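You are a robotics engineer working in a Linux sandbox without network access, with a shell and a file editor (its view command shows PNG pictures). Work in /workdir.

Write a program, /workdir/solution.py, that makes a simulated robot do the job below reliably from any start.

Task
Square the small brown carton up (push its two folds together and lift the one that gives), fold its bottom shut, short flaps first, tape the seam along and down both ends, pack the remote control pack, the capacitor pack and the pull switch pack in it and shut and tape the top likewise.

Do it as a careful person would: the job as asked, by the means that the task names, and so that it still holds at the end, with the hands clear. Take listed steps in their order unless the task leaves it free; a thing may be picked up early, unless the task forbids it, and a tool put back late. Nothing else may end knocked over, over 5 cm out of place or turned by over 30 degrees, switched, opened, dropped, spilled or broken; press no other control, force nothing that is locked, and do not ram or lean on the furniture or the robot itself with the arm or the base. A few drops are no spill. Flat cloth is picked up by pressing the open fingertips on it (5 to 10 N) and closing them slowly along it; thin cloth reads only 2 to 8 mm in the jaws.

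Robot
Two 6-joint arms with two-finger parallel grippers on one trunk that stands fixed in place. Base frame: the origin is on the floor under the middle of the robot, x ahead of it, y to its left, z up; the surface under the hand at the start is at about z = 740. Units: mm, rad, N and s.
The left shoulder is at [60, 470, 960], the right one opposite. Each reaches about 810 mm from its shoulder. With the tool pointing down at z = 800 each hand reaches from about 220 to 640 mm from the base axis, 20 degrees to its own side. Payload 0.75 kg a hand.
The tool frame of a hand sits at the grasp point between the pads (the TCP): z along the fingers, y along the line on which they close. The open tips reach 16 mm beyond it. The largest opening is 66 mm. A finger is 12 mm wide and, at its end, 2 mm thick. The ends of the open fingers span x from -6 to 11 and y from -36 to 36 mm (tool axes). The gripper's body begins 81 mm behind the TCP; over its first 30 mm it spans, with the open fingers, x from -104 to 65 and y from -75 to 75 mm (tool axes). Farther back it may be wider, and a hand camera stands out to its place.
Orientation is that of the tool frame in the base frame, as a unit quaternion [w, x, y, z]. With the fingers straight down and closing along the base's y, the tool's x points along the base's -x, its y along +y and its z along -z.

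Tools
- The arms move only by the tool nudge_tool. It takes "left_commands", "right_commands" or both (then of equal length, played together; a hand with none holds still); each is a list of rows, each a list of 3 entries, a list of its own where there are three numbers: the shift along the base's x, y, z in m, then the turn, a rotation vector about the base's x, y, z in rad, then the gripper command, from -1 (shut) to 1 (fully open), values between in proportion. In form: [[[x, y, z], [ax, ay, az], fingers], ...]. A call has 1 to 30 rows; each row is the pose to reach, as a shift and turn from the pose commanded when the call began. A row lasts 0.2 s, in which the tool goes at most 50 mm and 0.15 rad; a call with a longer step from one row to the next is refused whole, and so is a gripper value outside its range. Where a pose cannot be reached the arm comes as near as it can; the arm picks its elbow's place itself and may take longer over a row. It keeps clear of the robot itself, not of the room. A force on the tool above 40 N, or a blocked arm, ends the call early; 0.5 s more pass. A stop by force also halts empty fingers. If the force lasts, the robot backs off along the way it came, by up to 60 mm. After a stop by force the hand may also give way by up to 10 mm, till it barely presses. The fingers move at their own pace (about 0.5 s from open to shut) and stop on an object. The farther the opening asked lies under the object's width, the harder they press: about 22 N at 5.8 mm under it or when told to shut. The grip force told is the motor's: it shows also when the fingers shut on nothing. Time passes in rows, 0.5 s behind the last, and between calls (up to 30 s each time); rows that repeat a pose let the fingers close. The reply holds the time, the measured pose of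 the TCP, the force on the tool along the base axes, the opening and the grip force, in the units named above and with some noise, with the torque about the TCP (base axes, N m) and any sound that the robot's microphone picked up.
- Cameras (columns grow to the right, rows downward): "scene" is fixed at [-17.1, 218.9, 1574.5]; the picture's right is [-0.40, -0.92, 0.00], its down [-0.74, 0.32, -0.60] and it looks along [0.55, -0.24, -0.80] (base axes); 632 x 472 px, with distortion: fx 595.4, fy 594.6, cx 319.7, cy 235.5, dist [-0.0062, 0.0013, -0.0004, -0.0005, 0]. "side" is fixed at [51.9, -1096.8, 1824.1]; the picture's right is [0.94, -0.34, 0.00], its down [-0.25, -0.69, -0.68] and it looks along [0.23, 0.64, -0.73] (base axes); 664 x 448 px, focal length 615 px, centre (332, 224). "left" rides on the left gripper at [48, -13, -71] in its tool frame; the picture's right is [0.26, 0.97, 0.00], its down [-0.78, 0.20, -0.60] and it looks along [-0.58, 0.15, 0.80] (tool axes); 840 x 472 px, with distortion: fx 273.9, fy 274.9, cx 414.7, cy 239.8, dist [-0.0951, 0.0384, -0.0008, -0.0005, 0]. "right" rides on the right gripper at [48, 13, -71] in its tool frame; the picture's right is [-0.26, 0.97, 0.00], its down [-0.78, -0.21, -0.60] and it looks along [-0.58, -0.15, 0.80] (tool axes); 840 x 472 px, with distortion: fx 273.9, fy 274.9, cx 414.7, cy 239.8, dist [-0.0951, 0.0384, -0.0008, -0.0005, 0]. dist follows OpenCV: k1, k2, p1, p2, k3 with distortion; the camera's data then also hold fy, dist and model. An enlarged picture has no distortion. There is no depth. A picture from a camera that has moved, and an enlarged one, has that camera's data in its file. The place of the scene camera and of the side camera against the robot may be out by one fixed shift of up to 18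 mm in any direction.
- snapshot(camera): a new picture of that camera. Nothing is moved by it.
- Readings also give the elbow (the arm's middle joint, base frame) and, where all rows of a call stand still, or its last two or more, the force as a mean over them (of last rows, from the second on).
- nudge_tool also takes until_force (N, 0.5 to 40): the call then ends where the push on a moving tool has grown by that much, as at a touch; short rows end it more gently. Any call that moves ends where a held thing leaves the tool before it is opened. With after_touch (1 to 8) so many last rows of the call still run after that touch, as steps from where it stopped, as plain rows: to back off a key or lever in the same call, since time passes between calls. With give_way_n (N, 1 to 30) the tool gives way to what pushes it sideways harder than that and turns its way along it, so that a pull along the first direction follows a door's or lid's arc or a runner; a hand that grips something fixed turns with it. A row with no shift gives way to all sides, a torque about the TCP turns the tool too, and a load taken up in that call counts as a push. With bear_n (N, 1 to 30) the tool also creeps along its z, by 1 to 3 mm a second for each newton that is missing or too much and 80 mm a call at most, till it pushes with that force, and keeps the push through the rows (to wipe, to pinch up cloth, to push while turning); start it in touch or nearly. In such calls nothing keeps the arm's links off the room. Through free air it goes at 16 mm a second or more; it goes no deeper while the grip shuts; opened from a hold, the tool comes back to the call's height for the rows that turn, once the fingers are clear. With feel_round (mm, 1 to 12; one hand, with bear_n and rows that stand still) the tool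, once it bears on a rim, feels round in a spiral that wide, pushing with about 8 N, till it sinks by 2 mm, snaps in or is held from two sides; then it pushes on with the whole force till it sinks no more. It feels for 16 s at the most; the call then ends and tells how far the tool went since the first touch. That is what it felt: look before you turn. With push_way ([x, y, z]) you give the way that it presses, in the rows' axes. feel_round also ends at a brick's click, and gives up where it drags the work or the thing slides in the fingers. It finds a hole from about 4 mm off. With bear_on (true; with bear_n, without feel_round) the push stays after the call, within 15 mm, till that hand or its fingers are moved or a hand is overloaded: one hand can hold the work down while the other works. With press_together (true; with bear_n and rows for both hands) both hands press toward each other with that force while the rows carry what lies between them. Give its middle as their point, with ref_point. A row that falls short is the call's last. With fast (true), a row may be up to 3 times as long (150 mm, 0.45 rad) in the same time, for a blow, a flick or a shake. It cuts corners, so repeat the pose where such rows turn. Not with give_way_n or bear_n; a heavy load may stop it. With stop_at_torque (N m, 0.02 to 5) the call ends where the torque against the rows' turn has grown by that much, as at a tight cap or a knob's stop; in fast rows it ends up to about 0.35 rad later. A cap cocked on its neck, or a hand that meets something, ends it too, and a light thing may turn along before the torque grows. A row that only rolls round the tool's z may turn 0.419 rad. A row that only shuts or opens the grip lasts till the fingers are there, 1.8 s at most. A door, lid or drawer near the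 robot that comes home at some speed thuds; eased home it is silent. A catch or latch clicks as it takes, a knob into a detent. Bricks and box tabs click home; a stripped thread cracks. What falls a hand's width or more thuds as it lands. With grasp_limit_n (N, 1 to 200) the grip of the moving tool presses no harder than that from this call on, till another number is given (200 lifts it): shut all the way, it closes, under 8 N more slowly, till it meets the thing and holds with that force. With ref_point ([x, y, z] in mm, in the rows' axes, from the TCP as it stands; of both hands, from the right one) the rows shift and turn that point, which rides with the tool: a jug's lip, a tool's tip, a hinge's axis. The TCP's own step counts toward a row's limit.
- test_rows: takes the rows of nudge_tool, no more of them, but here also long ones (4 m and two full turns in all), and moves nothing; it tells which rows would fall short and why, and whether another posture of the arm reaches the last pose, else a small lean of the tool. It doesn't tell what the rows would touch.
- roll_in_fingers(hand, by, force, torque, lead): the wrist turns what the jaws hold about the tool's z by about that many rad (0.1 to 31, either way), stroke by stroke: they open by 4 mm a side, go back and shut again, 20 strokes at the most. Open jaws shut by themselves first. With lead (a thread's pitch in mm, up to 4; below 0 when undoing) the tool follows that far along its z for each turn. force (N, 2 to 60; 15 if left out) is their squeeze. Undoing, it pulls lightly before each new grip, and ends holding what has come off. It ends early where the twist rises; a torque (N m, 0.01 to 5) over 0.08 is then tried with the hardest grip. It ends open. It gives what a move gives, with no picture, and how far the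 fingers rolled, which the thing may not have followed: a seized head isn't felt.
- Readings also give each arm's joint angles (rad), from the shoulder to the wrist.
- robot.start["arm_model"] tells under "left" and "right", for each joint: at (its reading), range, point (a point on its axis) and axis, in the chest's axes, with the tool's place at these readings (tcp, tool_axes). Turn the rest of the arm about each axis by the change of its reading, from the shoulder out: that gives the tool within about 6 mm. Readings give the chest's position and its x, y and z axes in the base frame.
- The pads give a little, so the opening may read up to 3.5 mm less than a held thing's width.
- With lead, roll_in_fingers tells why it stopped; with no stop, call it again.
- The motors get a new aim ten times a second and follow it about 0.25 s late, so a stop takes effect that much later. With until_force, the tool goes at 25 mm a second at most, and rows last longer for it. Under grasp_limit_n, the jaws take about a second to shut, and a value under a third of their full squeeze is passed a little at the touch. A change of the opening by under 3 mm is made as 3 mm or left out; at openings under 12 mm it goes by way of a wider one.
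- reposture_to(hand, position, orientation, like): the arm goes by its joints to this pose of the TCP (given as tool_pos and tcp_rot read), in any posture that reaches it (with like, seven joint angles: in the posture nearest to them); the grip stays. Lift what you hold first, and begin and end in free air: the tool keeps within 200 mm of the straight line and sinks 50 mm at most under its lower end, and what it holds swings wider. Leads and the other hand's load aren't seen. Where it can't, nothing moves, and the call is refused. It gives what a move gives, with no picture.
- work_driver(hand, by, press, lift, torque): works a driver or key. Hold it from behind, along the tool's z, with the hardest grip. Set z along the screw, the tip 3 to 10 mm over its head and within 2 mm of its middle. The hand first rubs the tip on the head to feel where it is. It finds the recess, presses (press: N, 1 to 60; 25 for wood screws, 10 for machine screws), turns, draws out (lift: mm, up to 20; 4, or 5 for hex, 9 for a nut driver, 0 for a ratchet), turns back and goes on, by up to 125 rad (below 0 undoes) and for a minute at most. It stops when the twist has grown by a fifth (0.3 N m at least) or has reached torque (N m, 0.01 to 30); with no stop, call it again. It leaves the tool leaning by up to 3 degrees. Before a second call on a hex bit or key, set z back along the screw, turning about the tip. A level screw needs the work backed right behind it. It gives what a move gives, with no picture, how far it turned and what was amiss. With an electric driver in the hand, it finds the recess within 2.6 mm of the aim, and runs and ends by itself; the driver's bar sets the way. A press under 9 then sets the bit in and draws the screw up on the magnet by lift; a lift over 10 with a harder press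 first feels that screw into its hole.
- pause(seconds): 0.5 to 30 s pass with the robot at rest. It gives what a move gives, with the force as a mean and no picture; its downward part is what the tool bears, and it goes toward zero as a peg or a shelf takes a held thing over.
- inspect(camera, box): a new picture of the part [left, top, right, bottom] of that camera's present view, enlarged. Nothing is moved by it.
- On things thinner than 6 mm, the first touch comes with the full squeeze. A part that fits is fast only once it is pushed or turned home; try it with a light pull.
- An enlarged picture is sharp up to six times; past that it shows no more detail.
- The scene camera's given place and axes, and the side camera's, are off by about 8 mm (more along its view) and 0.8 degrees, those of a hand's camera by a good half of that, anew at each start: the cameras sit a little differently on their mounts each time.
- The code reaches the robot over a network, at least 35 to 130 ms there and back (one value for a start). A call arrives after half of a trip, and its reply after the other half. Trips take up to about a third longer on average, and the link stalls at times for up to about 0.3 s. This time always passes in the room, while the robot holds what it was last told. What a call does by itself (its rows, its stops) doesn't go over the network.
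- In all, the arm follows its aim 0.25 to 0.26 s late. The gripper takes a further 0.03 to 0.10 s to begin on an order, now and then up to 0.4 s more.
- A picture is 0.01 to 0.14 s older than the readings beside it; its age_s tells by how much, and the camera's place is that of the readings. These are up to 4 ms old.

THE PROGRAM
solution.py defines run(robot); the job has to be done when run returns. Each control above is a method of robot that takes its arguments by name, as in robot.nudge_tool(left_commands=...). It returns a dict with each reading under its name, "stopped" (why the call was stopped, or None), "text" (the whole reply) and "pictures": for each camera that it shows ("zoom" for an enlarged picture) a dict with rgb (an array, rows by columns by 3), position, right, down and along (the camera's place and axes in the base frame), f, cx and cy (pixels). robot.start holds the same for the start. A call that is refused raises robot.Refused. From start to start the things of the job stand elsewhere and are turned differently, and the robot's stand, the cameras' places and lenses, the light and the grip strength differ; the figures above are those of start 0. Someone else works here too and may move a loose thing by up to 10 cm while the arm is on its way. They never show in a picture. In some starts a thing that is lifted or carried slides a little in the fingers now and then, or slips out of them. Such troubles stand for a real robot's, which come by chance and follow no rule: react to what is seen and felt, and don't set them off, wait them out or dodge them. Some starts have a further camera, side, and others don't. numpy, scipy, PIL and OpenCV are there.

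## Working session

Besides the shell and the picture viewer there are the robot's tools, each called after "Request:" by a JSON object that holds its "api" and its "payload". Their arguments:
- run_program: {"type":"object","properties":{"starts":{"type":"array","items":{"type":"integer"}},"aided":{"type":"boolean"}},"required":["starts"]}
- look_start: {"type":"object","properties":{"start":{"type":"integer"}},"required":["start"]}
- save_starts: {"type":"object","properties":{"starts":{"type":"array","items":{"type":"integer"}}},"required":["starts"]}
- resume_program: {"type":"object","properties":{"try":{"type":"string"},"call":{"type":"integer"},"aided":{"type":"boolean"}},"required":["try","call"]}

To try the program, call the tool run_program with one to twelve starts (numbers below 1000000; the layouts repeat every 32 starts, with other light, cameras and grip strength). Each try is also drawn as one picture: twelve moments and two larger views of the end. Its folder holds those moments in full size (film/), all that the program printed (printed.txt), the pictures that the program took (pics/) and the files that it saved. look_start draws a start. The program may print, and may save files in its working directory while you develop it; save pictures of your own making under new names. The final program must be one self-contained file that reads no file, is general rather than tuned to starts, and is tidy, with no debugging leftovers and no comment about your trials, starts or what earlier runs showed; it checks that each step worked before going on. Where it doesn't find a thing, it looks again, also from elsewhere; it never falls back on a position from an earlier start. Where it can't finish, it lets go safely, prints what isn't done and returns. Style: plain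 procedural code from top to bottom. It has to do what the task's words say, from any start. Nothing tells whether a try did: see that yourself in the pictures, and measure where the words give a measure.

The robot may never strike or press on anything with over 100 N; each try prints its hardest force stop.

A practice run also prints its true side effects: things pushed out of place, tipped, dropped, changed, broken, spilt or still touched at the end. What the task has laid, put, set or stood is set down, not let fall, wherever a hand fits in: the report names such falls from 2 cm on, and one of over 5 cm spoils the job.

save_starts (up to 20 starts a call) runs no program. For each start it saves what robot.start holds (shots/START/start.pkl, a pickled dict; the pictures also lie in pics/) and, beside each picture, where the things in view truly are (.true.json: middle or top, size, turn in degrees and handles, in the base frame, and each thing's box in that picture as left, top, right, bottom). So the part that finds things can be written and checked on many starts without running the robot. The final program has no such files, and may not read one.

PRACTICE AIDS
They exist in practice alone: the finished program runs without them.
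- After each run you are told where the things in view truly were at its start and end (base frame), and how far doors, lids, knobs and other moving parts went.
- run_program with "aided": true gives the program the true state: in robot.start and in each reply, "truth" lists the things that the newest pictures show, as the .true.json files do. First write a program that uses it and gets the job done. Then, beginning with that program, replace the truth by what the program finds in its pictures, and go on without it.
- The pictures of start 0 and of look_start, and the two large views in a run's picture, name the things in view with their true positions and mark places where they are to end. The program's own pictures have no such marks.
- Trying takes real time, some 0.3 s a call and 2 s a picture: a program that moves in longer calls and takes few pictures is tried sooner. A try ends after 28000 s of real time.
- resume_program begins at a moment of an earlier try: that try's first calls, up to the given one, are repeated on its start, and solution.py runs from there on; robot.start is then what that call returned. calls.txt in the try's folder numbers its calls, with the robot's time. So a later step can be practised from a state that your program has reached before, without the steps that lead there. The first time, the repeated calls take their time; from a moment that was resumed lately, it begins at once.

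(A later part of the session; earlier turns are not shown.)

```bash
cd /workdir; cat dev/lib0.py dev/kin.py dev/cam.py dev/lib1.py
```

```text
import time, builtins
import numpy as np
import cv2
from scipy.spatial.transform import Rotation as Rot

LOG = open('log.txt', 'w')
def print(*a, **k):
    builtins.print(*a, file=LOG, flush=True)
HANDS = ('left', 'right')
S = {}
def V(*a): return np.array(a, float)
def unit(v):
    v = np.asarray(v, float); return v / np.linalg.norm(v)
def rv(v): return Rot.from_rotvec(np.asarray(v, float)).as_matrix()
def logr(R): return Rot.from_matrix(R).as_rotvec()
def rz(d): return rv([0, 0, np.radians(d)])
def ry(d): return rv([0, np.radians(d), 0])
def rx(d): return rv([np.radians(d), 0, 0])
def qR(q): return Rot.from_quat([q[1], q[2], q[3], q[0]]).as_matrix()
def Rq(R):
    x, y, z, w = Rot.from_matrix(R).as_quat(); return [float(w), float(x), float(y), float(z)]
def frame(z, y):
    z = unit(z); y = np.asarray(y, float); y = unit(y - z * (y @ z))
    return np.column_stack([np.cross(y, z), y, z])
DOWN = frame([0, 0, -1], [0, 1, 0])
def f1(v): return np.round(np.asarray(v, float), 1).tolist()

def take(r):
    if 'truth' in r:
        for t in r['truth']: S['T'][t['name'].replace('small brown carton', 'c').replace(' flap', '')] = t
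        S['seen'] = [t['name'].replace('small brown carton', 'c').replace(' flap', '') for t in r['truth']]
    if 'left_tool_pos' in r:
        S['r'] = r
        for h in HANDS:
            S[h]['p'] = np.array(r[h + '_tool_pos']); S[h]['R'] = qR(r[h + '_tcp_rot'])
            S[h]['F'] = np.array(r[h + '_force']); S[h]['w'] = r[h + '_opening']; S[h]['q'] = np.array(r[h + '_joint angles'])
    return r
def init(robot, cmd=None):
    S['robot'] = robot; S['T'] = {}; S['n'] = 0; S['t0'] = time.time()
    for h in HANDS: S[h] = {}
    take(robot.start)
    for h in HANDS:
        S[h]['cp'] = S[h]['p'].copy(); S[h]['cR'] = S[h]['R'].copy(); S[h]['g'] = 1.0 if S[h]['w'] > 60 else -1.0
    if cmd:
        for h in HANDS:
            S[h]['cp'] = V(*cmd[h][0]); S[h]['cR'] = qR(cmd[h][1]); S[h]['g'] = cmd[h][2]
def mark(name=''):
    print('MARK', name, 'call', S['n'], {h: (np.round(S[h]['cp'], 2).tolist(), np.round(Rq(S[h]['cR']), 5).tolist(), S[h]['g']) for h in HANDS})
def call(name, **k):
    r = getattr(S['robot'], name)(**k); S['n'] += 1
    return take(r)
def play(rows, **k):
    """rows: dict hand -> list of (p, R, g)."""
    n = len(next(iter(rows.values())))
    for i in range(0, n, 30):
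        a = {}
        for h, rr in rows.items():
            a[h + '_commands'] = [[((p - S[h]['cp']) / 1000).tolist(), logr(R @ S[h]['cR'].T).tolist(), float(g)] for p, R, g in rr[i:i + 30]]
        r = call('nudge_tool', **a, **k)
        for h, rr in rows.items():
            p, R, g = rr[i:i + 30][-1]; S[h]['cp'], S[h]['cR'], S[h]['g'] = p.copy(), R.copy(), g
        extra = [l for l in r['text'].split('\n') if not l.startswith(('left_', 'right_', 'chest', 'clock', 'left joints', 'right joints'))]
        if extra: print('   TEXT', str(extra)[:260])
        if r['stopped']:
            for h in rows: S[h]['cp'], S[h]['cR'] = S[h]['p'].copy(), S[h]['R'].copy()
            return r
    return r
def path(**k):
    """path(left=[(p,R,g),...], right=[...], step=mm per row)"""
    step = k.pop('step', 35); astep = k.pop('astep', 0.12); hold = k.pop('hold', 0)
    way = {h: k.pop(h) for h in HANDS if h in k}
    cur = {h: (S[h]['cp'], S[h]['cR'], S[h]['g']) for h in way}
    rows = {h: [] for h in way}
    for i in range(len(next(iter(way.values())))):
        tg = {h: tuple(c if w is None else w for c, w in zip(cur[h], way[h][i])) for h in way}
        tg = {h: (np.asarray(t[0], float), t[1], t[2]) for h, t in tg.items()}
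        n = max(1, *[int(np.ceil(max(np.linalg.norm(tg[h][0] - cur[h][0]) / step, np.linalg.norm(logr(tg[h][1] @ cur[h][1].T)) / astep) - 1e-6)) for h in way])
        for h in way:
            d = logr(tg[h][1] @ cur[h][1].T)
            for j in range(1, n + 1):
                rows[h].append((cur[h][0] + (tg[h][0] - cur[h][0]) * j / n, rv(d * j / n) @ cur[h][1], tg[h][2]))
        cur = tg
    for h in way: rows[h] += [rows[h][-1]] * hold
    return play(rows, **k)
def go(h, p=None, R=None, g=None, **k): return path(**{h: [(p, R, g)]}, **k)
def by(h, d, **k): return go(h, S[h]['cp'] + V(*d), **k)
def settle(h, p, R=None, n=2, **k):
    for i in range(n):
        e = np.asarray(p) - S[h]['p']
        Rn = None if R is None else R @ S[h]['R'].T @ S[h]['cR']
        if np.linalg.norm(e) < 1.5: break
        go(h, S[h]['cp'] + e, Rn, **k)
def snap(c): return call('snapshot', camera=c)['pictures'][c]
def zoom(c, box): return call('inspect', camera=c, box=[int(b) for b in box])['pictures']['zoom']
def proj(cam, P):
    d = np.asarray(P, float) - cam['position']
    return V(cam['cx'] + cam['f'] * (d @ cam['right']) / (d @ cam['along']), cam['cy'] + cam['f'] * (d @ cam['down']) / (d @ cam['along']))
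def look(c, P, size=300):
    cam = S['cams'][c]; u = proj(cam, P); s = size / 2 * cam['f'] / ((np.asarray(P) - cam['position']) @ cam['along'])
    H, W = cam['rgb'].shape[:2]
    return zoom(c, [max(0, u[0] - s * 1.33), max(0, u[1] - s), min(W, u[0] + s * 1.33), min(H, u[1] + s)])
def cams():
    S['cams'] = {c: (S['robot'].start['pictures'][c] if c in S['robot'].start.get('pictures', {}) and c in ('scene', 'side') else snap(c)) for c in ('scene', 'side')}
def st(tag='', hands=HANDS):
    print(f"[{S['n']}] t={S['r']['clock']:.0f} rt={time.time()-S['t0']:.0f} {tag}", *[f"{h[0].upper()} p{f1(S[h]['p'])} e{f1(S[h]['p']-S[h]['cp'])} a{f1(np.degrees(logr(S[h]['R']@S[h]['cR'].T)))} F{f1(S[h]['F'])} w{S[h]['w']}" for h in hands])
def tr():
    T = S['T']; o = []
    for n in S.get('show', ('c',)):
        if n in T: o.append(f"{n}{'' if n in S['seen'] else '?'} {[int(x) for x in T[n]['centre']]} y{T[n]['yaw']:.0f} t{T[n]['tilt']:.0f}")
    for n in ('c right wall', 'c left wall', 'c back wall', 'c left bottom', 'c right bottom', 'c front bottom', 'c back bottom', 'c left top', 'c right top', 'c front top', 'c back top'):
        if n in T: o.append(''.join(w[0] for w in n.split()[1:]).upper() + f"{'' if n in S['seen'] else '?'}={T[n]['now']:.0f}")
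    print('      ', ' '.join(o))
SHOULDER = {'left': V(60, 470, 960), 'right': V(60, -470, 960)}
MIRROR = {'left': V(-1, 1, 1, -1, 1, -1), 'right': V(1, 1, 1, 1, 1, 1)}
UPPER, BEND, FORE, WRIST = 305.9, 0.196, 300.0, 199.7
QLO, QHI = V(-3.054, -1.815, 0.035, -3.054, -1.832, -3.054), V(3.054, 1.221, 3.106, 3.054, 2.199, 3.054)
def six(h, q): return np.asarray(q)[[0, 1, 3, 4, 5, 6]] * MIRROR[h]
def Rz(a):
    c, s = np.cos(a), np.sin(a); return np.array([[c, -s, 0], [s, c, 0], [0, 0, 1.0]])
def Ry(a):
    c, s = np.cos(a), np.sin(a); return np.array([[c, 0, s], [0, 1.0, 0], [-s, 0, c]])
def fk(h, a, full=False):
    R1 = Rz(a[0]); s = SHOULDER[h]
    e = s + R1 @ Ry(a[1] + BEND)[:, 2] * UPPER
    R3 = R1 @ Ry(a[1] + a[2]); w = e + R3[:, 2] * FORE
    R4 = R3 @ Rz(a[3]); R = R4 @ Ry(a[4]) @ Rz(a[5]); p = w + R[:, 2] * WRIST
    if not full: return p, R
    axes = np.array([V(0, 0, 1), R1[:, 1], R1[:, 1], R3[:, 2], R4[:, 1], R[:, 2]]); pts = np.array([s, s, e, w, w, w])
    return p, R, np.vstack([np.cross(axes, p - pts).T, axes.T]), pts
def ik(h, p, R, near):
    d = p - R[:, 2] * WRIST - SHOULDER[h]; D = np.linalg.norm(d)
    c = (D * D - UPPER ** 2 - FORE ** 2) / (2 * UPPER * FORE)
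    el = np.arccos(np.clip(c, -1, 1))
    up = np.arctan2(np.hypot(d[0], d[1]), d[2]) - np.arctan2(FORE * np.sin(el), UPPER + FORE * np.cos(el))
    a1, a2, a3 = np.arctan2(d[1], d[0]), up - BEND, el + BEND
    M = (Rz(a1) @ Ry(a2 + a3)).T @ R
    best = None
    for sg in (1, -1):
        a = V(a1, a2, a3, np.arctan2(sg * M[1, 2], sg * M[0, 2]), sg * np.arccos(np.clip(M[2, 2], -1, 1)), np.arctan2(sg * M[2, 1], -sg * M[2, 0]))
        a[[3, 5]] = near[[3, 5]] + (a[[3, 5]] - near[[3, 5]] + np.pi) % (2 * np.pi) - np.pi
        if best is None or np.abs(a - near).sum() < np.abs(best - near).sum(): best = a
    return best, D
def project(cam, P):
    d = np.asarray(P, float) - cam['position']
    z = np.maximum(d @ cam['along'], 1.0); x, y = d @ cam['right'] / z, d @ cam['down'] / z
    if 'dist' in cam:
        k1, k2, p1, p2, _ = cam['dist']; r2 = np.minimum(x * x + y * y, 4.5); s = 1 + k1 * r2 + k2 * r2 * r2
        x, y = x * s + 2 * p1 * x * y + p2 * (r2 + 2 * x * x), y * s + p1 * (r2 + 2 * y * y) + 2 * p2 * x * y
    return np.stack([cam['cx'] + cam['f'] * x, cam['cy'] + cam.get('fy', cam['f']) * y], -1)
def moved(cam, dp, dR, about):
    c = dict(cam); c['position'] = about + dR @ (cam['position'] - about) + dp
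    for k in ('right', 'down', 'along'): c[k] = dR @ cam[k]
    return c
def sample(img, uv):
    uv = np.asarray(uv, np.float32); sh = uv.shape[:-1]; uv = uv.reshape(-1, 2); n = len(uv)
    pad = -n % 512; uv = np.vstack([uv, np.zeros((pad, 2), np.float32)]).reshape(-1, 512, 2)
    o = cv2.remap(img, uv[..., 0], uv[..., 1], cv2.INTER_LINEAR, borderMode=cv2.BORDER_REPLICATE)
    return o.reshape((-1,) + img.shape[2:])[:n].reshape(sh + img.shape[2:])
def ortho(cam, x0, x1, y0, y1, z, res=1.0):
    X, Y = np.meshgrid(np.arange(x1, x0, -res), np.arange(y1, y0, -res), indexing='ij')
    return sample(cam['rgb'], project(cam, np.stack([X, Y, np.full_like(X, z)], -1)))
DEAD = V(.0024, .0117, .0096, .0038, .0043, .0034)
def sag(h, a):
    p, R, J, pts = fk(h, a, True); lever = lambda d: np.cross(d, V(0, 0, -1e-6)) @ J[3:]
    return lever(pts[2] - pts[0]) * V(0, 23, 0, 0, 0, 0) + lever(pts[3] - pts) .diagonal() * V(0, 30.4, 28, 0, 0, 0) + lever(p - pts[3]) * V(0, 13.6, 12.5, 38, 18.3, 0)
KP = V(80, 280, 270, 70, 140, 10)
CAL = {24: dict(left=np.radians([0.66, -0.04, 0.23, -1.24, -0.19, -2.05]), right=np.radians([-0.8, -0.47, 0.72, 1.87, -0.85, -0.7])),
       25: dict(left=np.radians([-1.59, 0.45, -0.71, 3.54, -0.46, -2.19]), right=np.radians([-0.11, 0.71, -0.85, -0.31, 1.27, 0.74]))}
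X, Y, Z = V(1, 0, 0), V(0, 1, 0), V(0, 0, 1)
def tilt(d, deg, roll=0):
    """points down and along d; roll 0: jaws across d, big camera on the d side"""
    z = np.cos(np.radians(deg)) * V(0, 0, -1) + np.sin(np.radians(deg)) * unit(d)
    return frame(z, np.cross(Z, d)) @ rz(roll)
def az(deg): return rz(deg) @ X
def call(name, **k):
    r = getattr(S['robot'], name)(**k); S['n'] += 1
    if 'truth' in r:
        for t in r['truth']: S['T'][t['name'].replace('small brown carton', 'c').replace(' flap', '')] = t
        S['seen'] = [t['name'].replace('small brown carton', 'c').replace(' flap', '') for t in r['truth']]
    if 'left_tool_pos' in r: read(r)
    return r
def read(r):
    S['r'] = r
    for h in HANDS:
        s = S[h]; s['q'] = ik(h, V(*r[h + '_tool_pos']), qR(r[h + '_tcp_rot']), six(h, r[h + '_joint angles']))[0]
        if np.abs(s['q'] - six(h, r[h + '_joint angles'])).max() > .004: s['q'] = six(h, r[h + '_joint angles'])
        s['p'], s['R'] = fk(h, s['q'] + s['dq']); s['F'] = V(*r[h + '_force']); s['M'] = V(*r[h + '_moment']); s['w'] = r[h + '_opening']
def init(robot, cal=None, resume=None):
    S.update(robot=robot, T={}, n=0, t0=time.time(), log=[])
    if resume:
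        import pickle
        S.update(pickle.load(open(resume, 'rb')))
        if 'left_tool_pos' in robot.start: read(robot.start)
        return
    for t in robot.start['truth']: S['T'][t['name'].replace('small brown carton', 'c').replace(' flap', '')] = t
    S['seen'] = list(S['T'])
    for h in HANDS: S[h] = dict(dq=CAL[cal][h] if cal else np.zeros(6), g=1.0, play=np.zeros(6), bias=np.zeros(6), push=np.zeros(3))
    read(robot.start); cams()
    for h in HANDS: sync(h)
def mark(name):
    import pickle
    pickle.dump({k: S[k] for k in S if k not in ('robot', 't0', 'log')}, open(f'{name}.pkl', 'wb')); pickle.dump(S['log'], open('log.pkl', 'wb'))
    print('MARK', name, 'call', S['n'])
def lead(h, a, F):
    p, R, J, _ = fk(h, a, True); tau = np.zeros(6)
    for f, r in ((F, S[h].get('at', O)), (Z * S[h].get('load', 0), S[h].get('cg', O))): tau += J.T @ np.r_[f, np.cross(R @ r, f)]
    return tau / 1000 / KP
def play(rows, **k):
    """rows: hand -> list of (true joint angles, grip, push force)."""
    n = len(next(iter(rows.values()))); i = 0
    while i < n:
        args = {}; end = {}; m = min(30, n - i)
        for h, rr in rows.items():
            s = S[h]; p0, R0 = s['cmd']; a0, pl = s['a'] + lead(h, s['a'], s['push']), s['play']; out = []; last = s['cmd']
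            for a, g, F in rr[i:i + m]:
                a1 = a + lead(h, a, F)
                pl = np.clip(pl + 4 * (a1 - a0), -DEAD, DEAD); a0 = a1
                ac = a1 - s['dq'] - sag(h, a) + pl + s['bias']
                p, R = fk(h, ac); d = p - last[0]; w = logr(R @ last[1].T); f = 3 if k.get('fast') else 1
                p = last[0] + d * min(1, 49.5 * f / (np.linalg.norm(d) + 1e-9)); R = rv(w * min(1, .148 * f / (np.linalg.norm(w) + 1e-9))) @ last[1]; last = (p, R)
                out.append([((p - p0) / 1000).tolist(), logr(R @ R0.T).tolist(), float(g)])
            args[h + '_commands'] = out; end[h] = dict(cmd=last, a=a, play=pl, g=g, push=F, ac=ac)
        r = call('nudge_tool', **args, **k); i += m
        for h in rows:
            S[h].update(end[h]); S[h]['cp'], S[h]['cR'] = fk(h, S[h]['a'])
            S['log'].append(dict(h=h, stop=r['stopped'], **{k: S[h][k] for k in ('q', 'ac', 'a', 'dq', 'play', 'bias', 'F', 'M', 'push')}))
        extra = [l for l in r['text'].split('\n') if not l.startswith(('left_', 'right_', 'chest', 'clock', 'left joints', 'right joints', 'stops so far'))]
        if extra: print('   TEXT', str(extra)[:260])
        if r['stopped']:
            for h in rows: sync(h)
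            return r
    return r
def sync(h):
    s = S[h]; q = s['q']; s['cmd'] = fk(h, q - sag(h, q)); s['a'] = q + s['dq']; s['cp'], s['cR'] = fk(h, s['a'])
    s.update(play=np.zeros(6), bias=np.zeros(6), push=np.zeros(3))
    call('reposture_to', hand=h, position=s['cmd'][0].tolist(), orientation=Rq(s['cmd'][1]), like=list(S['r'][h + '_joint angles']))
def check(h, a, D):
    if D > 604 or np.any(a < QLO) or np.any(a > QHI): print('   LIMIT', h, np.round(a, 2), round(D)); raise SystemExit
def path(step=30, astep=.11, hold=0, joint=False, qstep=None, **k):
    """path(left=[(p, R, g[, push]), ...], right=[...]); None keeps the value"""
    way = {h: k.pop(h) for h in HANDS if h in k}
    cur = {h: (S[h]['cp'], S[h]['cR'], S[h]['g'], S[h]['push']) for h in way}; a = {h: S[h]['a'] for h in way}
    rows = {h: [] for h in way}
    for i in range(len(next(iter(way.values())))):
        tg = {h: tuple(c if w is None else w for c, w in zip(cur[h], tuple(way[h][i]) + (None,) * 3)) for h in way}
        n = max(1, *[int(np.ceil(max(np.linalg.norm(tg[h][0] - cur[h][0]) / step, np.linalg.norm(logr(tg[h][1] @ cur[h][1].T)) / astep) - 1e-6)) for h in way])
        if joint:
            b = {h: ik_free(h, tg[h][0], tg[h][1], a[h]) for h in way}
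            for h in way:
                ps = [fk(h, a[h] + (b[h] - a[h]) * t) for t in np.linspace(0, 1, 11)]
                n = max(n, *[int(np.ceil(10 * max(np.linalg.norm(u[0] - v[0]) / step, np.linalg.norm(logr(u[1] @ v[1].T)) / astep))) for u, v in zip(ps, ps[1:])])
        for h in way:
            d = logr(tg[h][1] @ cur[h][1].T); a0 = a[h]
            for j in range(1, n + 1):
                if joint: a[h] = a0 + (b[h] - a0) * j / n
                else:
                    a[h], D = ik(h, cur[h][0] + (tg[h][0] - cur[h][0]) * j / n, rv(d * j / n) @ cur[h][1], a[h])
                    check(h, a[h], D)
                rows[h].append((a[h], tg[h][2], cur[h][3] + (tg[h][3] - cur[h][3]) * j / n))
        cur = tg
    if qstep:
        prev = {h: (S[h]['a'], S[h]['g'], S[h]['push']) for h in way}; fine = {h: [] for h in way}
        for i in range(len(rows[h])):
            m = max(1, *[int(np.ceil(np.abs(rows[h][i][0] - prev[h][0]).max() / qstep)) for h in way])
            for h in way:
                (a0, _, F0), (a1, g, F1) = prev[h], rows[h][i]; prev[h] = rows[h][i]
                fine[h] += [(a0 + (a1 - a0) * j / m, g, F0 + (F1 - F0) * j / m) for j in range(1, m + 1)]
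        rows = fine
    for h in way: rows[h] += [rows[h][-1]] * hold
    return play(rows, **k)
def ik_free(h, p, R, near):
    a, D = ik(h, p, R, near); c = []
    for b in (a, a + V(0, 0, 0, np.pi, -2 * a[4], np.pi)):
        b = b.copy(); b[[3, 5]] = (b[[3, 5]] + np.pi) % (2 * np.pi) - np.pi
        c.append((np.abs(b - near).sum() + 100 * (np.any(b < QLO + .05) or np.any(b > QHI - .05)) + 3 * max(0, abs(b[3]) - 1.6), b))
    a = min(c, key=lambda t: t[0])[1]; check(h, a, D)
    return a
def go(h, p=None, R=None, g=None, push=None, **k): return path(**{h: [(p, R, g, push)]}, **k)
def by(h, d, **k): return go(h, S[h]['cp'] + V(*d), **k)
def trim(*hs, n=1):
    for i in range(n):
        todo = [h for h in hs if np.linalg.norm(S[h]['p'] - S[h]['cp']) > 1.5]
        if not todo: return
        for h in todo:
            s = S[h]; e = s['a'] - s['dq'] - s['q']
            s['play'] = np.where(np.abs(e) > .002, np.sign(e) * DEAD * np.where(e * s['play'] > 0, 1, .7), s['play']); s['bias'] = s['bias'] + e * .7
        play({h: [(S[h]['a'], S[h]['g'], S[h]['push'])] for h in todo})
def st(tag='', hands=HANDS):
    print(f"[{S['n']}] t={S['r']['clock']:.0f} {tag}", *[f"{h[0].upper()} p{f1(S[h]['p'])} e{f1(S[h]['p']-S[h]['cp'])} F{np.round(S[h]['F']).astype(int).tolist()} w{S[h]['w']:.0f}" for h in hands])
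def true_cam(h, cam):
    p, R = fk(h, S[h]['q']); c = moved(cam, S[h]['p'] - p, S[h]['R'] @ R.T, p); return c
def aim(h, P, d, up, dist):
    """pose that puts the hand camera dist from P, looking along d, picture's top toward up"""
    sg = 1 if h == 'right' else -1
    al, dn = unit(V(-.58, -.15 * sg, .80)), unit(V(-.78, -.21 * sg, -.60))
    R = frame(d, -np.asarray(up, float)) @ frame(al, dn).T
    return P - unit(d) * dist - R @ V(48, 13 * sg, -71), R
sind = lambda d: np.sin(np.radians(d)); cosd = lambda d: np.cos(np.radians(d))
FRONT = V(-5.5, 0, 16); O = Z * 0
def corner(h): return S[h]['p'] + S[h]['R'] @ FRONT
def branch(h, p, R, flip):
    a, D = ik(h, p, R, np.zeros(6))
    if (a[4] < 0) != flip: a = a + V(0, 0, 0, np.pi, -2 * a[4], np.pi)
    a[[3, 5]] = (a[[3, 5]] + np.pi) % (2 * np.pi) - np.pi; check(h, a, D)
    return a
def jump(h, p, R, g=None, push=None, flip=False):
    s = S[h]; a = branch(h, p, R, flip)
    if globals().get('DRY'): return play({h: [(s['a'] + (a - s['a']) * t, s['g'] if g is None else g, O) for t in np.linspace(0, 1, 12)]})
    if g is not None and g != s['g']: go(h, g=g)
    pl = np.clip(4 * (a - s['a']), -DEAD, DEAD); ac = a - s['dq'] - sag(h, a) + pl; s['cmd'] = fk(h, ac)
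    call('reposture_to', hand=h, position=s['cmd'][0].tolist(), orientation=Rq(s['cmd'][1]), like=np.insert(ac * MIRROR[h], 2, 0).tolist())
    s.update(a=a, play=pl, bias=np.zeros(6), push=np.zeros(3)); s['cp'], s['cR'] = fk(h, a)
    if np.abs(s['q'] + s['dq'] - a).max() > .1: print('JUMP OFF', h, s['q'], a, S['r']['text']); raise SystemExit
def both(*ps, **k):
    l, r = zip(*ps); path(left=list(l), right=list(r), **k); st(); tr()
```

```bash
cd /workdir; cat dev/gunlib.py dev/boxlib.py dev/steps.py; cat tools/mk.sh tools/res.sh tools/dry.py tools/body.py tools/env.py
```

```text
from scipy.optimize import least_squares
ROLLER = V(139.5, -47.5, 0)
def gun(tag=''):
    """true pose of the gun, kept in the left tool frame"""
    t = S['T']['red tape gun']; s = S['left']
    if 'red tape gun' not in S['seen']: print('      gun not seen'); return
    c = V(*t['centre']); d = V(*t['handles'][0]) - c
    R0 = s['R'] @ S['gR'] if 'gR' in S else rz(t['yaw'])
    def res(w):
        R = rv(w) @ R0
        return np.r_[R @ V(-93.6, -16.5, 0) - d, 2*(np.degrees(np.arccos(np.clip(R[2, 2], -1, 1))) - t['tilt']), 80*np.cross(R[:, 0], az(t['yaw']))[2], .5*w]
    o = least_squares(res, V(.01, .01, .01)); R = rv(o.x) @ R0
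    S['gR'] = s['R'].T @ R; S['gp'] = s['R'].T @ (c - s['p']); g = S['gR']
    if tag is not None: print('      gun', tag, 'beta %.0f pry %.1f lean %.1f' % (np.degrees(np.arctan2(g[2, 0], -g[2, 2])), np.degrees(np.arcsin(g[1, 0])), np.degrees(np.arcsin(g[1, 2]))), 'tcp in gun', f1(-g.T @ S['gp']), 'roller', f1(c + R @ ROLLER), 'axis', np.round(R[:, 2], 2), 'res %.1f' % np.sqrt(2*o.cost), 'w', s['w'])
def gunpose(P, t, lean):
    """roller at P, travel along t, nose down, handle leaning forward by lean degrees"""
    e = -Z*cosd(lean) - t*sind(lean); k = np.cross(Z, t); G = np.column_stack([e, np.cross(k, e), k])
    R = G @ S['gR'].T
    return P - G @ ROLLER - R @ S['gp'], R
def nominal(beta=41):
    S['gR'] = V([cosd(beta), 0, sind(beta)], [0, -1, 0], [sind(beta), 0, -cosd(beta)]).T; S['gp'] = -S['gR'] @ V(-43, -16.5, -7); S['holding'] = 1
def hold(c, t, s, up, F=0, w=1, d=0, a=60, tl=42):
    """right hand, open, one tip on each long flap"""
    k = np.cross(Z, t); R = tilt(rz(a) @ t, tl, 180)
    return (c + t*s + k*d + Z*(53 + 4 + up) - R @ V(0, 0, 16), R, w, -Z*F)
def carton():
    T = S['T']; f = T['c']; c = V(*f['centre']); u = az(f['yaw']); t = -u if u[1] < 0 else u; k = np.cross(Z, t)
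    return c - k*76.6, t, k
def longpt(c, t, sg, ang, r, up=0, s=0):
    """point on the outer face of a long flap; sg +1 = left"""
    k = np.cross(Z, t)
    return c + t*s + k*sg*76.6 + Z*50.5 + r*(Z*cosd(ang) - k*sg*sind(ang)) + (3 + up)*(Z*sind(ang) + k*sg*cosd(ang))
def place(c1, psi):
    c, t, k = carton()
    def pinch(c, t, up, g):
        k = np.cross(Z, t); return (c + k*76.6 + Z*(127-50+up), frame(-Z, -k), g)
    jump('left', *pinch(c, t, 90, .3)); trim('left')
    path(left=[pinch(c, t, 0, .3)], step=15); trim('left'); go('left', g=-1, hold=1)
    path(left=[pinch(V(*c1, c[2]), az(psi), 1, -1)], step=10, astep=.06, hold=1)
    go('left', g=.3, hold=1); by('left', Z*90); st('placed'); tr()
def shorts():
    c, t, k = carton()
    def tip(sg, ang, r, up=0):
        P = c + t*sg*110 + Z*47.5 + r*(Z*cosd(ang) - t*sg*sind(ang)) + (3 + up)*(Z*sind(ang) + t*sg*cosd(ang))
        R = tilt(-t*sg, 15, -90); P = P - R[:, 0]*12; R = rv(np.cross(R[:, 0], Z)*np.radians(-7)) @ R
        return (P - R @ V(0, 0, 16), R, -1)
    for h, sg in (('left', 1), ('right', -1)): jump(h, *tip(sg, 60, 45, 60))
    both([tip(sg, 60, 42) for sg in (1, -1)]); trim('left', 'right')
    both(*[[tip(sg, a, 42) for sg in (1, -1)] for a in np.linspace(70, 150, 7)], step=12)
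    call('pause', seconds=15); tr()
    both(*[[tip(sg, a, 42) for sg in (1, -1)] for a in np.linspace(148, 60, 5)], [tip(sg, 60, 45, 100) for sg in (1, -1)], step=15)
def longs():
    c, t, k = carton()
    RL = tilt(-k, 30, 180); RR = tilt(rz(55) @ t, 38, 180)
    def L(ang, r=55, up=0, F=0): return (longpt(c, t, 1, ang, r, up) - RL @ V(0, 0, 16), RL, -1, -F*(k*cosd(ang) + Z*sind(ang)))
    def Rr(ang, r=55, up=0, F=0): return (longpt(c, t, -1, ang, r, up+2, 0) - RR @ V(0, 0, 16), RR, -1, F*(k*cosd(ang) - Z*sind(ang)))
    jump('left', *L(0, 110, 40)); jump('right', *Rr(0, 110, 40))
    both((L(0, 55, 25), Rr(0, 55, 25))); trim('left', 'right')
    both(*[(L(a, F=F), Rr(a, F=F)) for a, F in ((0, 0), (5, 5), (15, 9), (30, 9))], step=5)
    both(*[(L(a, F=F), Rr(a, F=F)) for a, F in ((45, 8), (60, 8), (75, 8), (90, 9))], step=6)
    call('pause', seconds=10); tr()
    both(*[(L(a), Rr(a)) for a in (70, 50, 30)], step=10)
    path(left=[(S['left']['cp'] + V(0, 60, 70),)], right=[(S['right']['cp'] + V(0, -30, 70),)])
def take_gun():
    G = S['T']['red tape gun']; g = V(*G['centre']); e = az(G['yaw']); n = np.cross(Z, e)
    P = g - e*42 - n*16.5; P[2] = 762; R = frame(-Z, -n)
    jump('left', P + Z*150, R, .6)
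    go('left', P + Z*50); trim('left')
    go('left', P, step=12); trim('left'); go('left', g=-1, hold=2, grasp_limit_n=13); gun()
    by('left', Z*135, step=12); gun()
    go('left', g=-1, hold=3, grasp_limit_n=200)
    by('left', Z*100, step=20); gun()
    if globals().get('DRY'): nominal(48)
    S['left'].update(at=S['gp'] + S['gR'] @ ROLLER, load=3.4, cg=S['gp'] + S['gR'] @ V(25, 0, -5))
    go('left', *gunpose(V(400, 330, 900), az(90), 0), joint=True); go('left', *gunpose(V(260, 230, 980), az(50), 0)); gun()
def G(s, z, lean, Fs=0, Fz=0, d=0, yaw=0, **kw):
    c, t, k = S['ctk']; K = np.column_stack([t, k, Z]); T = S['T']
    p, R = gunpose(c + t*s + Z*z + k*d, rz(yaw) @ t, lean); go('left', p, R, None, t*Fs + Z*Fz, **{'step': 8, **kw})
    if globals().get('DRY'): return
    s_ = S['left']; g0 = S['gR'], S['gp']; gun(None); c2, t2, _ = carton(); g = S['gR']
    print(f"[{S['n']}] want", s, z, lean, 'roller', f1((s_['p'] + s_['R'] @ (S['gp'] + g @ ROLLER) - c2) @ K), 'F', np.round(s_['F'] @ K), 'b%.0f p%.1f' % (np.degrees(np.arctan2(g[2, 0], -g[2, 2])), np.degrees(np.arcsin(g[1, 0]))), 'e%.0f' % (-g.T @ S['gp'])[0], 'w', s_['w'], 'box', f1((c2 - c) @ K), round(np.degrees(np.arcsin(t2 @ k))), 'FB %.0f' % T['c front bottom']['now'], [n for n in S['seen'] if 'tape' in n and 'gun' not in n])
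    S['gR'], S['gp'] = g0
def press_flaps(s=60):
    c, t, k = carton()
    go('right', *hold(c, t, s, 70, a=25)); trim('right')
    path(right=[hold(c, t, s, u, F, a=a) for u, F, a in ((35, 0, 25), (22, 3, 32), (8, 7, 44), (0, 10, 50), (0, 12, 50))], step=8); st(); tr()
def blade(A):
    s_ = S['left']; g0 = S['gR'], S['gp']; gun(None); c, t, k = S['ctk']; K = np.column_stack([t, Z])
    W = lambda x: (s_['p'] + s_['R'] @ (S['gp'] + S['gR'] @ x) - c) @ K
    r, b, o = W(ROLLER), W(V(128, -21.5, 0)), W(V(34, 14, 0)); e = s_['R'] @ S['gR'][:, 0] @ K; S['gR'], S['gp'] = g0
    d = r - A; L = np.linalg.norm(d); ph = np.arctan2(-d[1], d[0]) + np.arcsin(min(1, 12/L)); n = V(-np.sin(ph), -np.cos(ph))
    print('      lean %.0f phi %.0f span %.0f blade' % (np.degrees(np.arctan2(-e[0], -e[1])), np.degrees(ph), np.sqrt(max(0, L*L-144))), f1(b), 'into %.1f' % ((b - A) @ n), 'roll-edge %.0f' % np.linalg.norm(o - V(112.5, 53.3)))
def put_gun(g, yaw):
    e = az(yaw); n = np.cross(Z, e); R = frame(-Z, -n); N = g + e*145 - n*16.5; N[2] = 741
    arc = lambda b, up=0: (N - e*(195*cosd(b) - 16*sind(b)) + Z*(195*sind(b) + 16*cosd(b) + up), R)
    go('left', *gunpose(V(400, 330, 930), az(90), 0), joint=True)
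    go('left', *arc(46, 60), joint=True); go('left', *arc(46, 10), step=12); gun()
    S['left'].update(at=O, load=1.5)
    path(left=[arc(b) for b in (46, 40, 30)], step=8, grasp_limit_n=13); gun(); st(); S['left']['load'] = 0
    path(left=[arc(b) for b in (20, 10, 0)], step=8, hold=1); gun(); st()
    go('left', g=.5, hold=2, grasp_limit_n=200); S['holding'] = 0; by('left', Z*150); print(S['T']['red tape gun'])
def clamp(xy, psi, a, F=0, d=0, up=0):
    M = rz(psi - 90) @ ry(a); o, t, w = M.T; out = []
    zc = 740 + 78*abs(cosd(a)) + (127*sind(a) if a > 0 else -54*sind(a)) + up
    sw = np.interp(a, [-90, -60, -30, 0, 30, 60, 90], [30, 20, 8, 0, -5, -12, -20 - (90 - psi)/6])
    for sg in (1, -1):
        z = -sg*t*cosd(sw) - o*sind(sw); R = frame(z, np.cross(z, -o*sg)); tip = V(5.5*np.sign(sw)*sg*min(1, abs(sw)/5), 0, 16)
        out.append((V(*xy, zc) + t*sg*(111.7 + d) + o*15 + w*14 - R @ tip, R, .7, -t*sg*F))
    return out
def flip(xy):
    c, t, k = carton(); psi = np.degrees(np.arctan2(t[1], t[0])); c = c[:2]
    for h, p in zip(HANDS, clamp(c, psi, 90, 0, 35, 130)): jump(h, *p, flip=h == 'right')
    both(clamp(c, psi, 90, 0, 20)); trim('left', 'right')
    both(clamp(c, psi, 90), clamp(c, psi, 90, 8), step=6, hold=1)
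    both(*[clamp(c + (xy - c)*u, psi + (90 - psi)*u, 90, 8, 0, 2) for u in np.linspace(0, 1, 7)], step=15, qstep=.08)
    for a0 in (90, 45, 0, -45): both(*[clamp(xy, 90, a, 8, 0, 2) for a in np.linspace(a0, a0 - 45, 6)], step=15, qstep=.08)
    both(clamp(xy, 90, -90, 8), clamp(xy, 90, -90), clamp(xy, 90, -90, 0, 20, 5), clamp(xy, 90, -90, 0, 40, 150), step=12)
def rel(tag=''):
    c, t, k = carton(); K = np.column_stack([t, k, Z]); T = S['T']
    print('  ', tag, 'c', f1(c), 'psi %.0f' % np.degrees(np.arctan2(t[1], t[0])), 'dz', T['c left wall']['centre'][2] - T['c right wall']['centre'][2], T['c']['centre'][2] - T['c back wall']['centre'][2], *[f"{h[0]} {f1((S[h]['p'] + S[h]['R'] @ V(0, 0, 16) - c) @ K)} F{np.round(S[h]['F'] @ K)}" for h in HANDS])
def b2(*ps, tag='', **k):
    l, r = zip(*ps); path(left=list(l), right=list(r), **k); rel(tag)
#!/bin/bash
cd /workdir; cat dev/lib0.py dev/kin.py dev/cam.py dev/lib1.py "$@" > solution.py; python3 -m py_compile solution.py && echo ok
#!/bin/bash
# res.sh N [cols] [width]: latest log, short, and a montage of its last N pictures
cd /workdir; tools/last.sh | sed 's/LW=[0-9]* BW=[0-9]* //; s/LT=.*//; s/roller \[[^]]*\] axis.*res//' | cut -c1-${W:-170}; R=$(ls -d runs/* | sort -t/ -k2 -n | tail -1); rm -f view/a.png
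[ "$1" != "" ] && python3 tools/mont.py view/a.png ${2:-3} ${3:-520} $(ls $R/pics/*.png | tail -$1)
exit 0
import sys, os
exec(open('/workdir/tools/env.py').read()); exec(open('/workdir/tools/body.py').read()); exec(open('/workdir/dev/lib1.py').read())
for f in sys.argv[1:]: exec(open(f).read())
DRY = True
class Rb: start = {}
def call(name, **k): S['n'] += 1; return {'stopped': None}
snap = look = tr = st = trim = sync = lambda *a, **k: None
def mark(n): print('-- mark', n)
def gun(*a): pass
def check(h, a, D):
    if D > 604 or np.any(a < QLO) or np.any(a > QHI): S['lim'] = f'LIMIT {h} {np.round(a,2)} {D:.0f}'
def play(rows, **k):
    n = len(next(iter(rows.values()))); g = 999; o = {h: [] for h in rows}
    for i in range(n):
        for h in rows: S[h]['a'], S[h]['g'], S[h]['push'] = rows[h][i]
        P = {h: armpts(h, S[h]['a'], 33*(1+S[h]['g']), False) for h in HANDS}
        if S.get('holding'):
            p, R = fk('left', S['left']['a']); P['left'] = np.vstack([P['left'], p + (S['gp'] + GUNPTS @ S['gR'].T) @ R.T])
        g = min(g, gap(P['left'], P['right']))
        for h in rows:
            a = S[h]['a']; pts = fk(h, a, True)[3]; q = P[h]; st_ = q[(q[:, 0] < 150) & (abs(q[:, 1]) < 330)]
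            o[h].append(np.r_[q[:, 2].min()-740, st_[:, 2].min()-833 if len(st_) else 99, np.linalg.norm(pts[3]-pts[0]), np.degrees(a[3:]), boxdist(q, *S['box']) if S.get('box') else 99])
    s = f"L{sys._getframe(2).f_lineno if sys._getframe(2).f_code.co_name not in ('go','by') else sys._getframe(3).f_lineno} n{n} gap {g:.0f}"
    for h in rows:
        S[h]['cp'], S[h]['cR'] = S[h]['p'], S[h]['R'] = fk(h, S[h]['a']); A = np.array(o[h]); lo, hi = A.min(0), A.max(0)
        s += f" | {h[0]} tab {lo[0]:.0f}" + (f" stand {lo[1]:.0f}" if lo[1] < 60 else '') + (f" box {lo[6]:.0f}" if lo[6] < 30 else '') + f" D {lo[2]:.0f}..{hi[2]:.0f} J4 {A[0,3]:.0f}>{A[-1,3]:.0f} J5 {lo[4]:.0f}..{hi[4]:.0f} J6 {A[0,5]:.0f}>{A[-1,5]:.0f}"
    print(s, S.pop('lim', ''))
    return {'stopped': None}
run(Rb)
from scipy.spatial import cKDTree
def boxpts(lo, hi, d=12):
    ax = [np.linspace(a, b, max(2, int(np.ceil((b-a)/d))+1)) for a, b in zip(lo, hi)]
    g = np.stack(np.meshgrid(*ax, indexing='ij'), -1).reshape(-1, 3)
    return g[np.any((np.abs(g-lo) < 1e-6) | (np.abs(g-hi) < 1e-6), 1)]
def handpts(h, w, tips=True):
    sg = 1 if h == 'right' else -1
    P = [boxpts(V(-40,-77,-105), V(15,77,-75)), boxpts(V(-40,-35,-200), V(25,35,-105)), boxpts(V(-115,-22,-140), V(-65,22,-95)), boxpts(V(-70,-18,-150), V(-40,18,-120)), boxpts(V(42,13*sg-8,-84), V(58,13*sg+8,-66))]
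    for z in np.linspace(16 if tips else -5, -70, 9):
        f = min(1, (16-z)/73)
        for s in (-1, 1):
            P.append([[x, s*(w/2+y), z] for x in np.linspace(-5.5-26*f, 5.5+12.5*f, 3) for y in (6*f, 2.3+31*f)])
    return np.vstack(P)
def tube(a, b, r):
    d = unit(b-a); e1 = unit(np.cross(d, V(.1,.2,1))); e2 = np.cross(d, e1)
    return np.array([a+(b-a)*t+r*(np.cos(p)*e1+np.sin(p)*e2) for t in np.linspace(0,1,12) for p in np.arange(8)*np.pi/4])
def armpts(h, a, w=66, tips=True):
    p, R, J, pts = fk(h, a, True)
    return np.vstack([p + handpts(h, w, tips) @ R.T, tube(pts[2], pts[3], 36), tube(pts[0], pts[2], 42)])
GUNPTS = np.vstack([boxpts(V(-154,-27,-15), V(-24,-6,15)), [[34+54*np.cos(p), 14+54*np.sin(p), z] for p in np.arange(24)*np.pi/12 for z in (-29,0,24)], [[141+12*np.cos(p), -47.5+12*np.sin(p), z] for p in np.arange(8)*np.pi/4 for z in (-29,0,24)], [[e, n, -29] for e, n in ((-40,-35),(-40,25),(20,-40),(80,-45),(110,-10))]])
def gap(A, B): return cKDTree(A).query(B)[0].min()
def boxdist(P, c, R, half):
    d = np.abs((P-c) @ R) - half
    return (np.linalg.norm(np.maximum(d, 0), axis=1) + np.minimum(d.max(1), 0)).min()
import os, sys, pickle, builtins
os.chdir('/tmp')
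exec(open('/workdir/dev/lib0.py').read()); exec(open('/workdir/dev/kin.py').read()); exec(open('/workdir/dev/cam.py').read())
os.chdir('/workdir')
print = builtins.print
np.set_printoptions(precision=2, suppress=True, linewidth=200)
import json, glob
def loadpic(f):
    c = json.load(open(f[:-4] + '.json')); c = {k: (np.array(v, float) if isinstance(v, list) else v) for k, v in c.items()}
    c['rgb'] = cv2.imread(f)[:, :, ::-1].copy(); return c
def shot(s):
    d = pickle.load(open(f'/workdir/shots/{s}/start.pkl', 'rb')); T = {}
    for f in glob.glob(f'/workdir/shots/{s}/pics/*.true.json'):
        for t in json.load(open(f))['things']: T[t['name'].replace('small brown carton', 'c').replace(' flap', '')] = t
    return d, T
def show(im, name='a'): cv2.imwrite(f'/workdir/view/{name}.png', np.ascontiguousarray(im[:, :, ::-1] if im.ndim == 3 else im))
```

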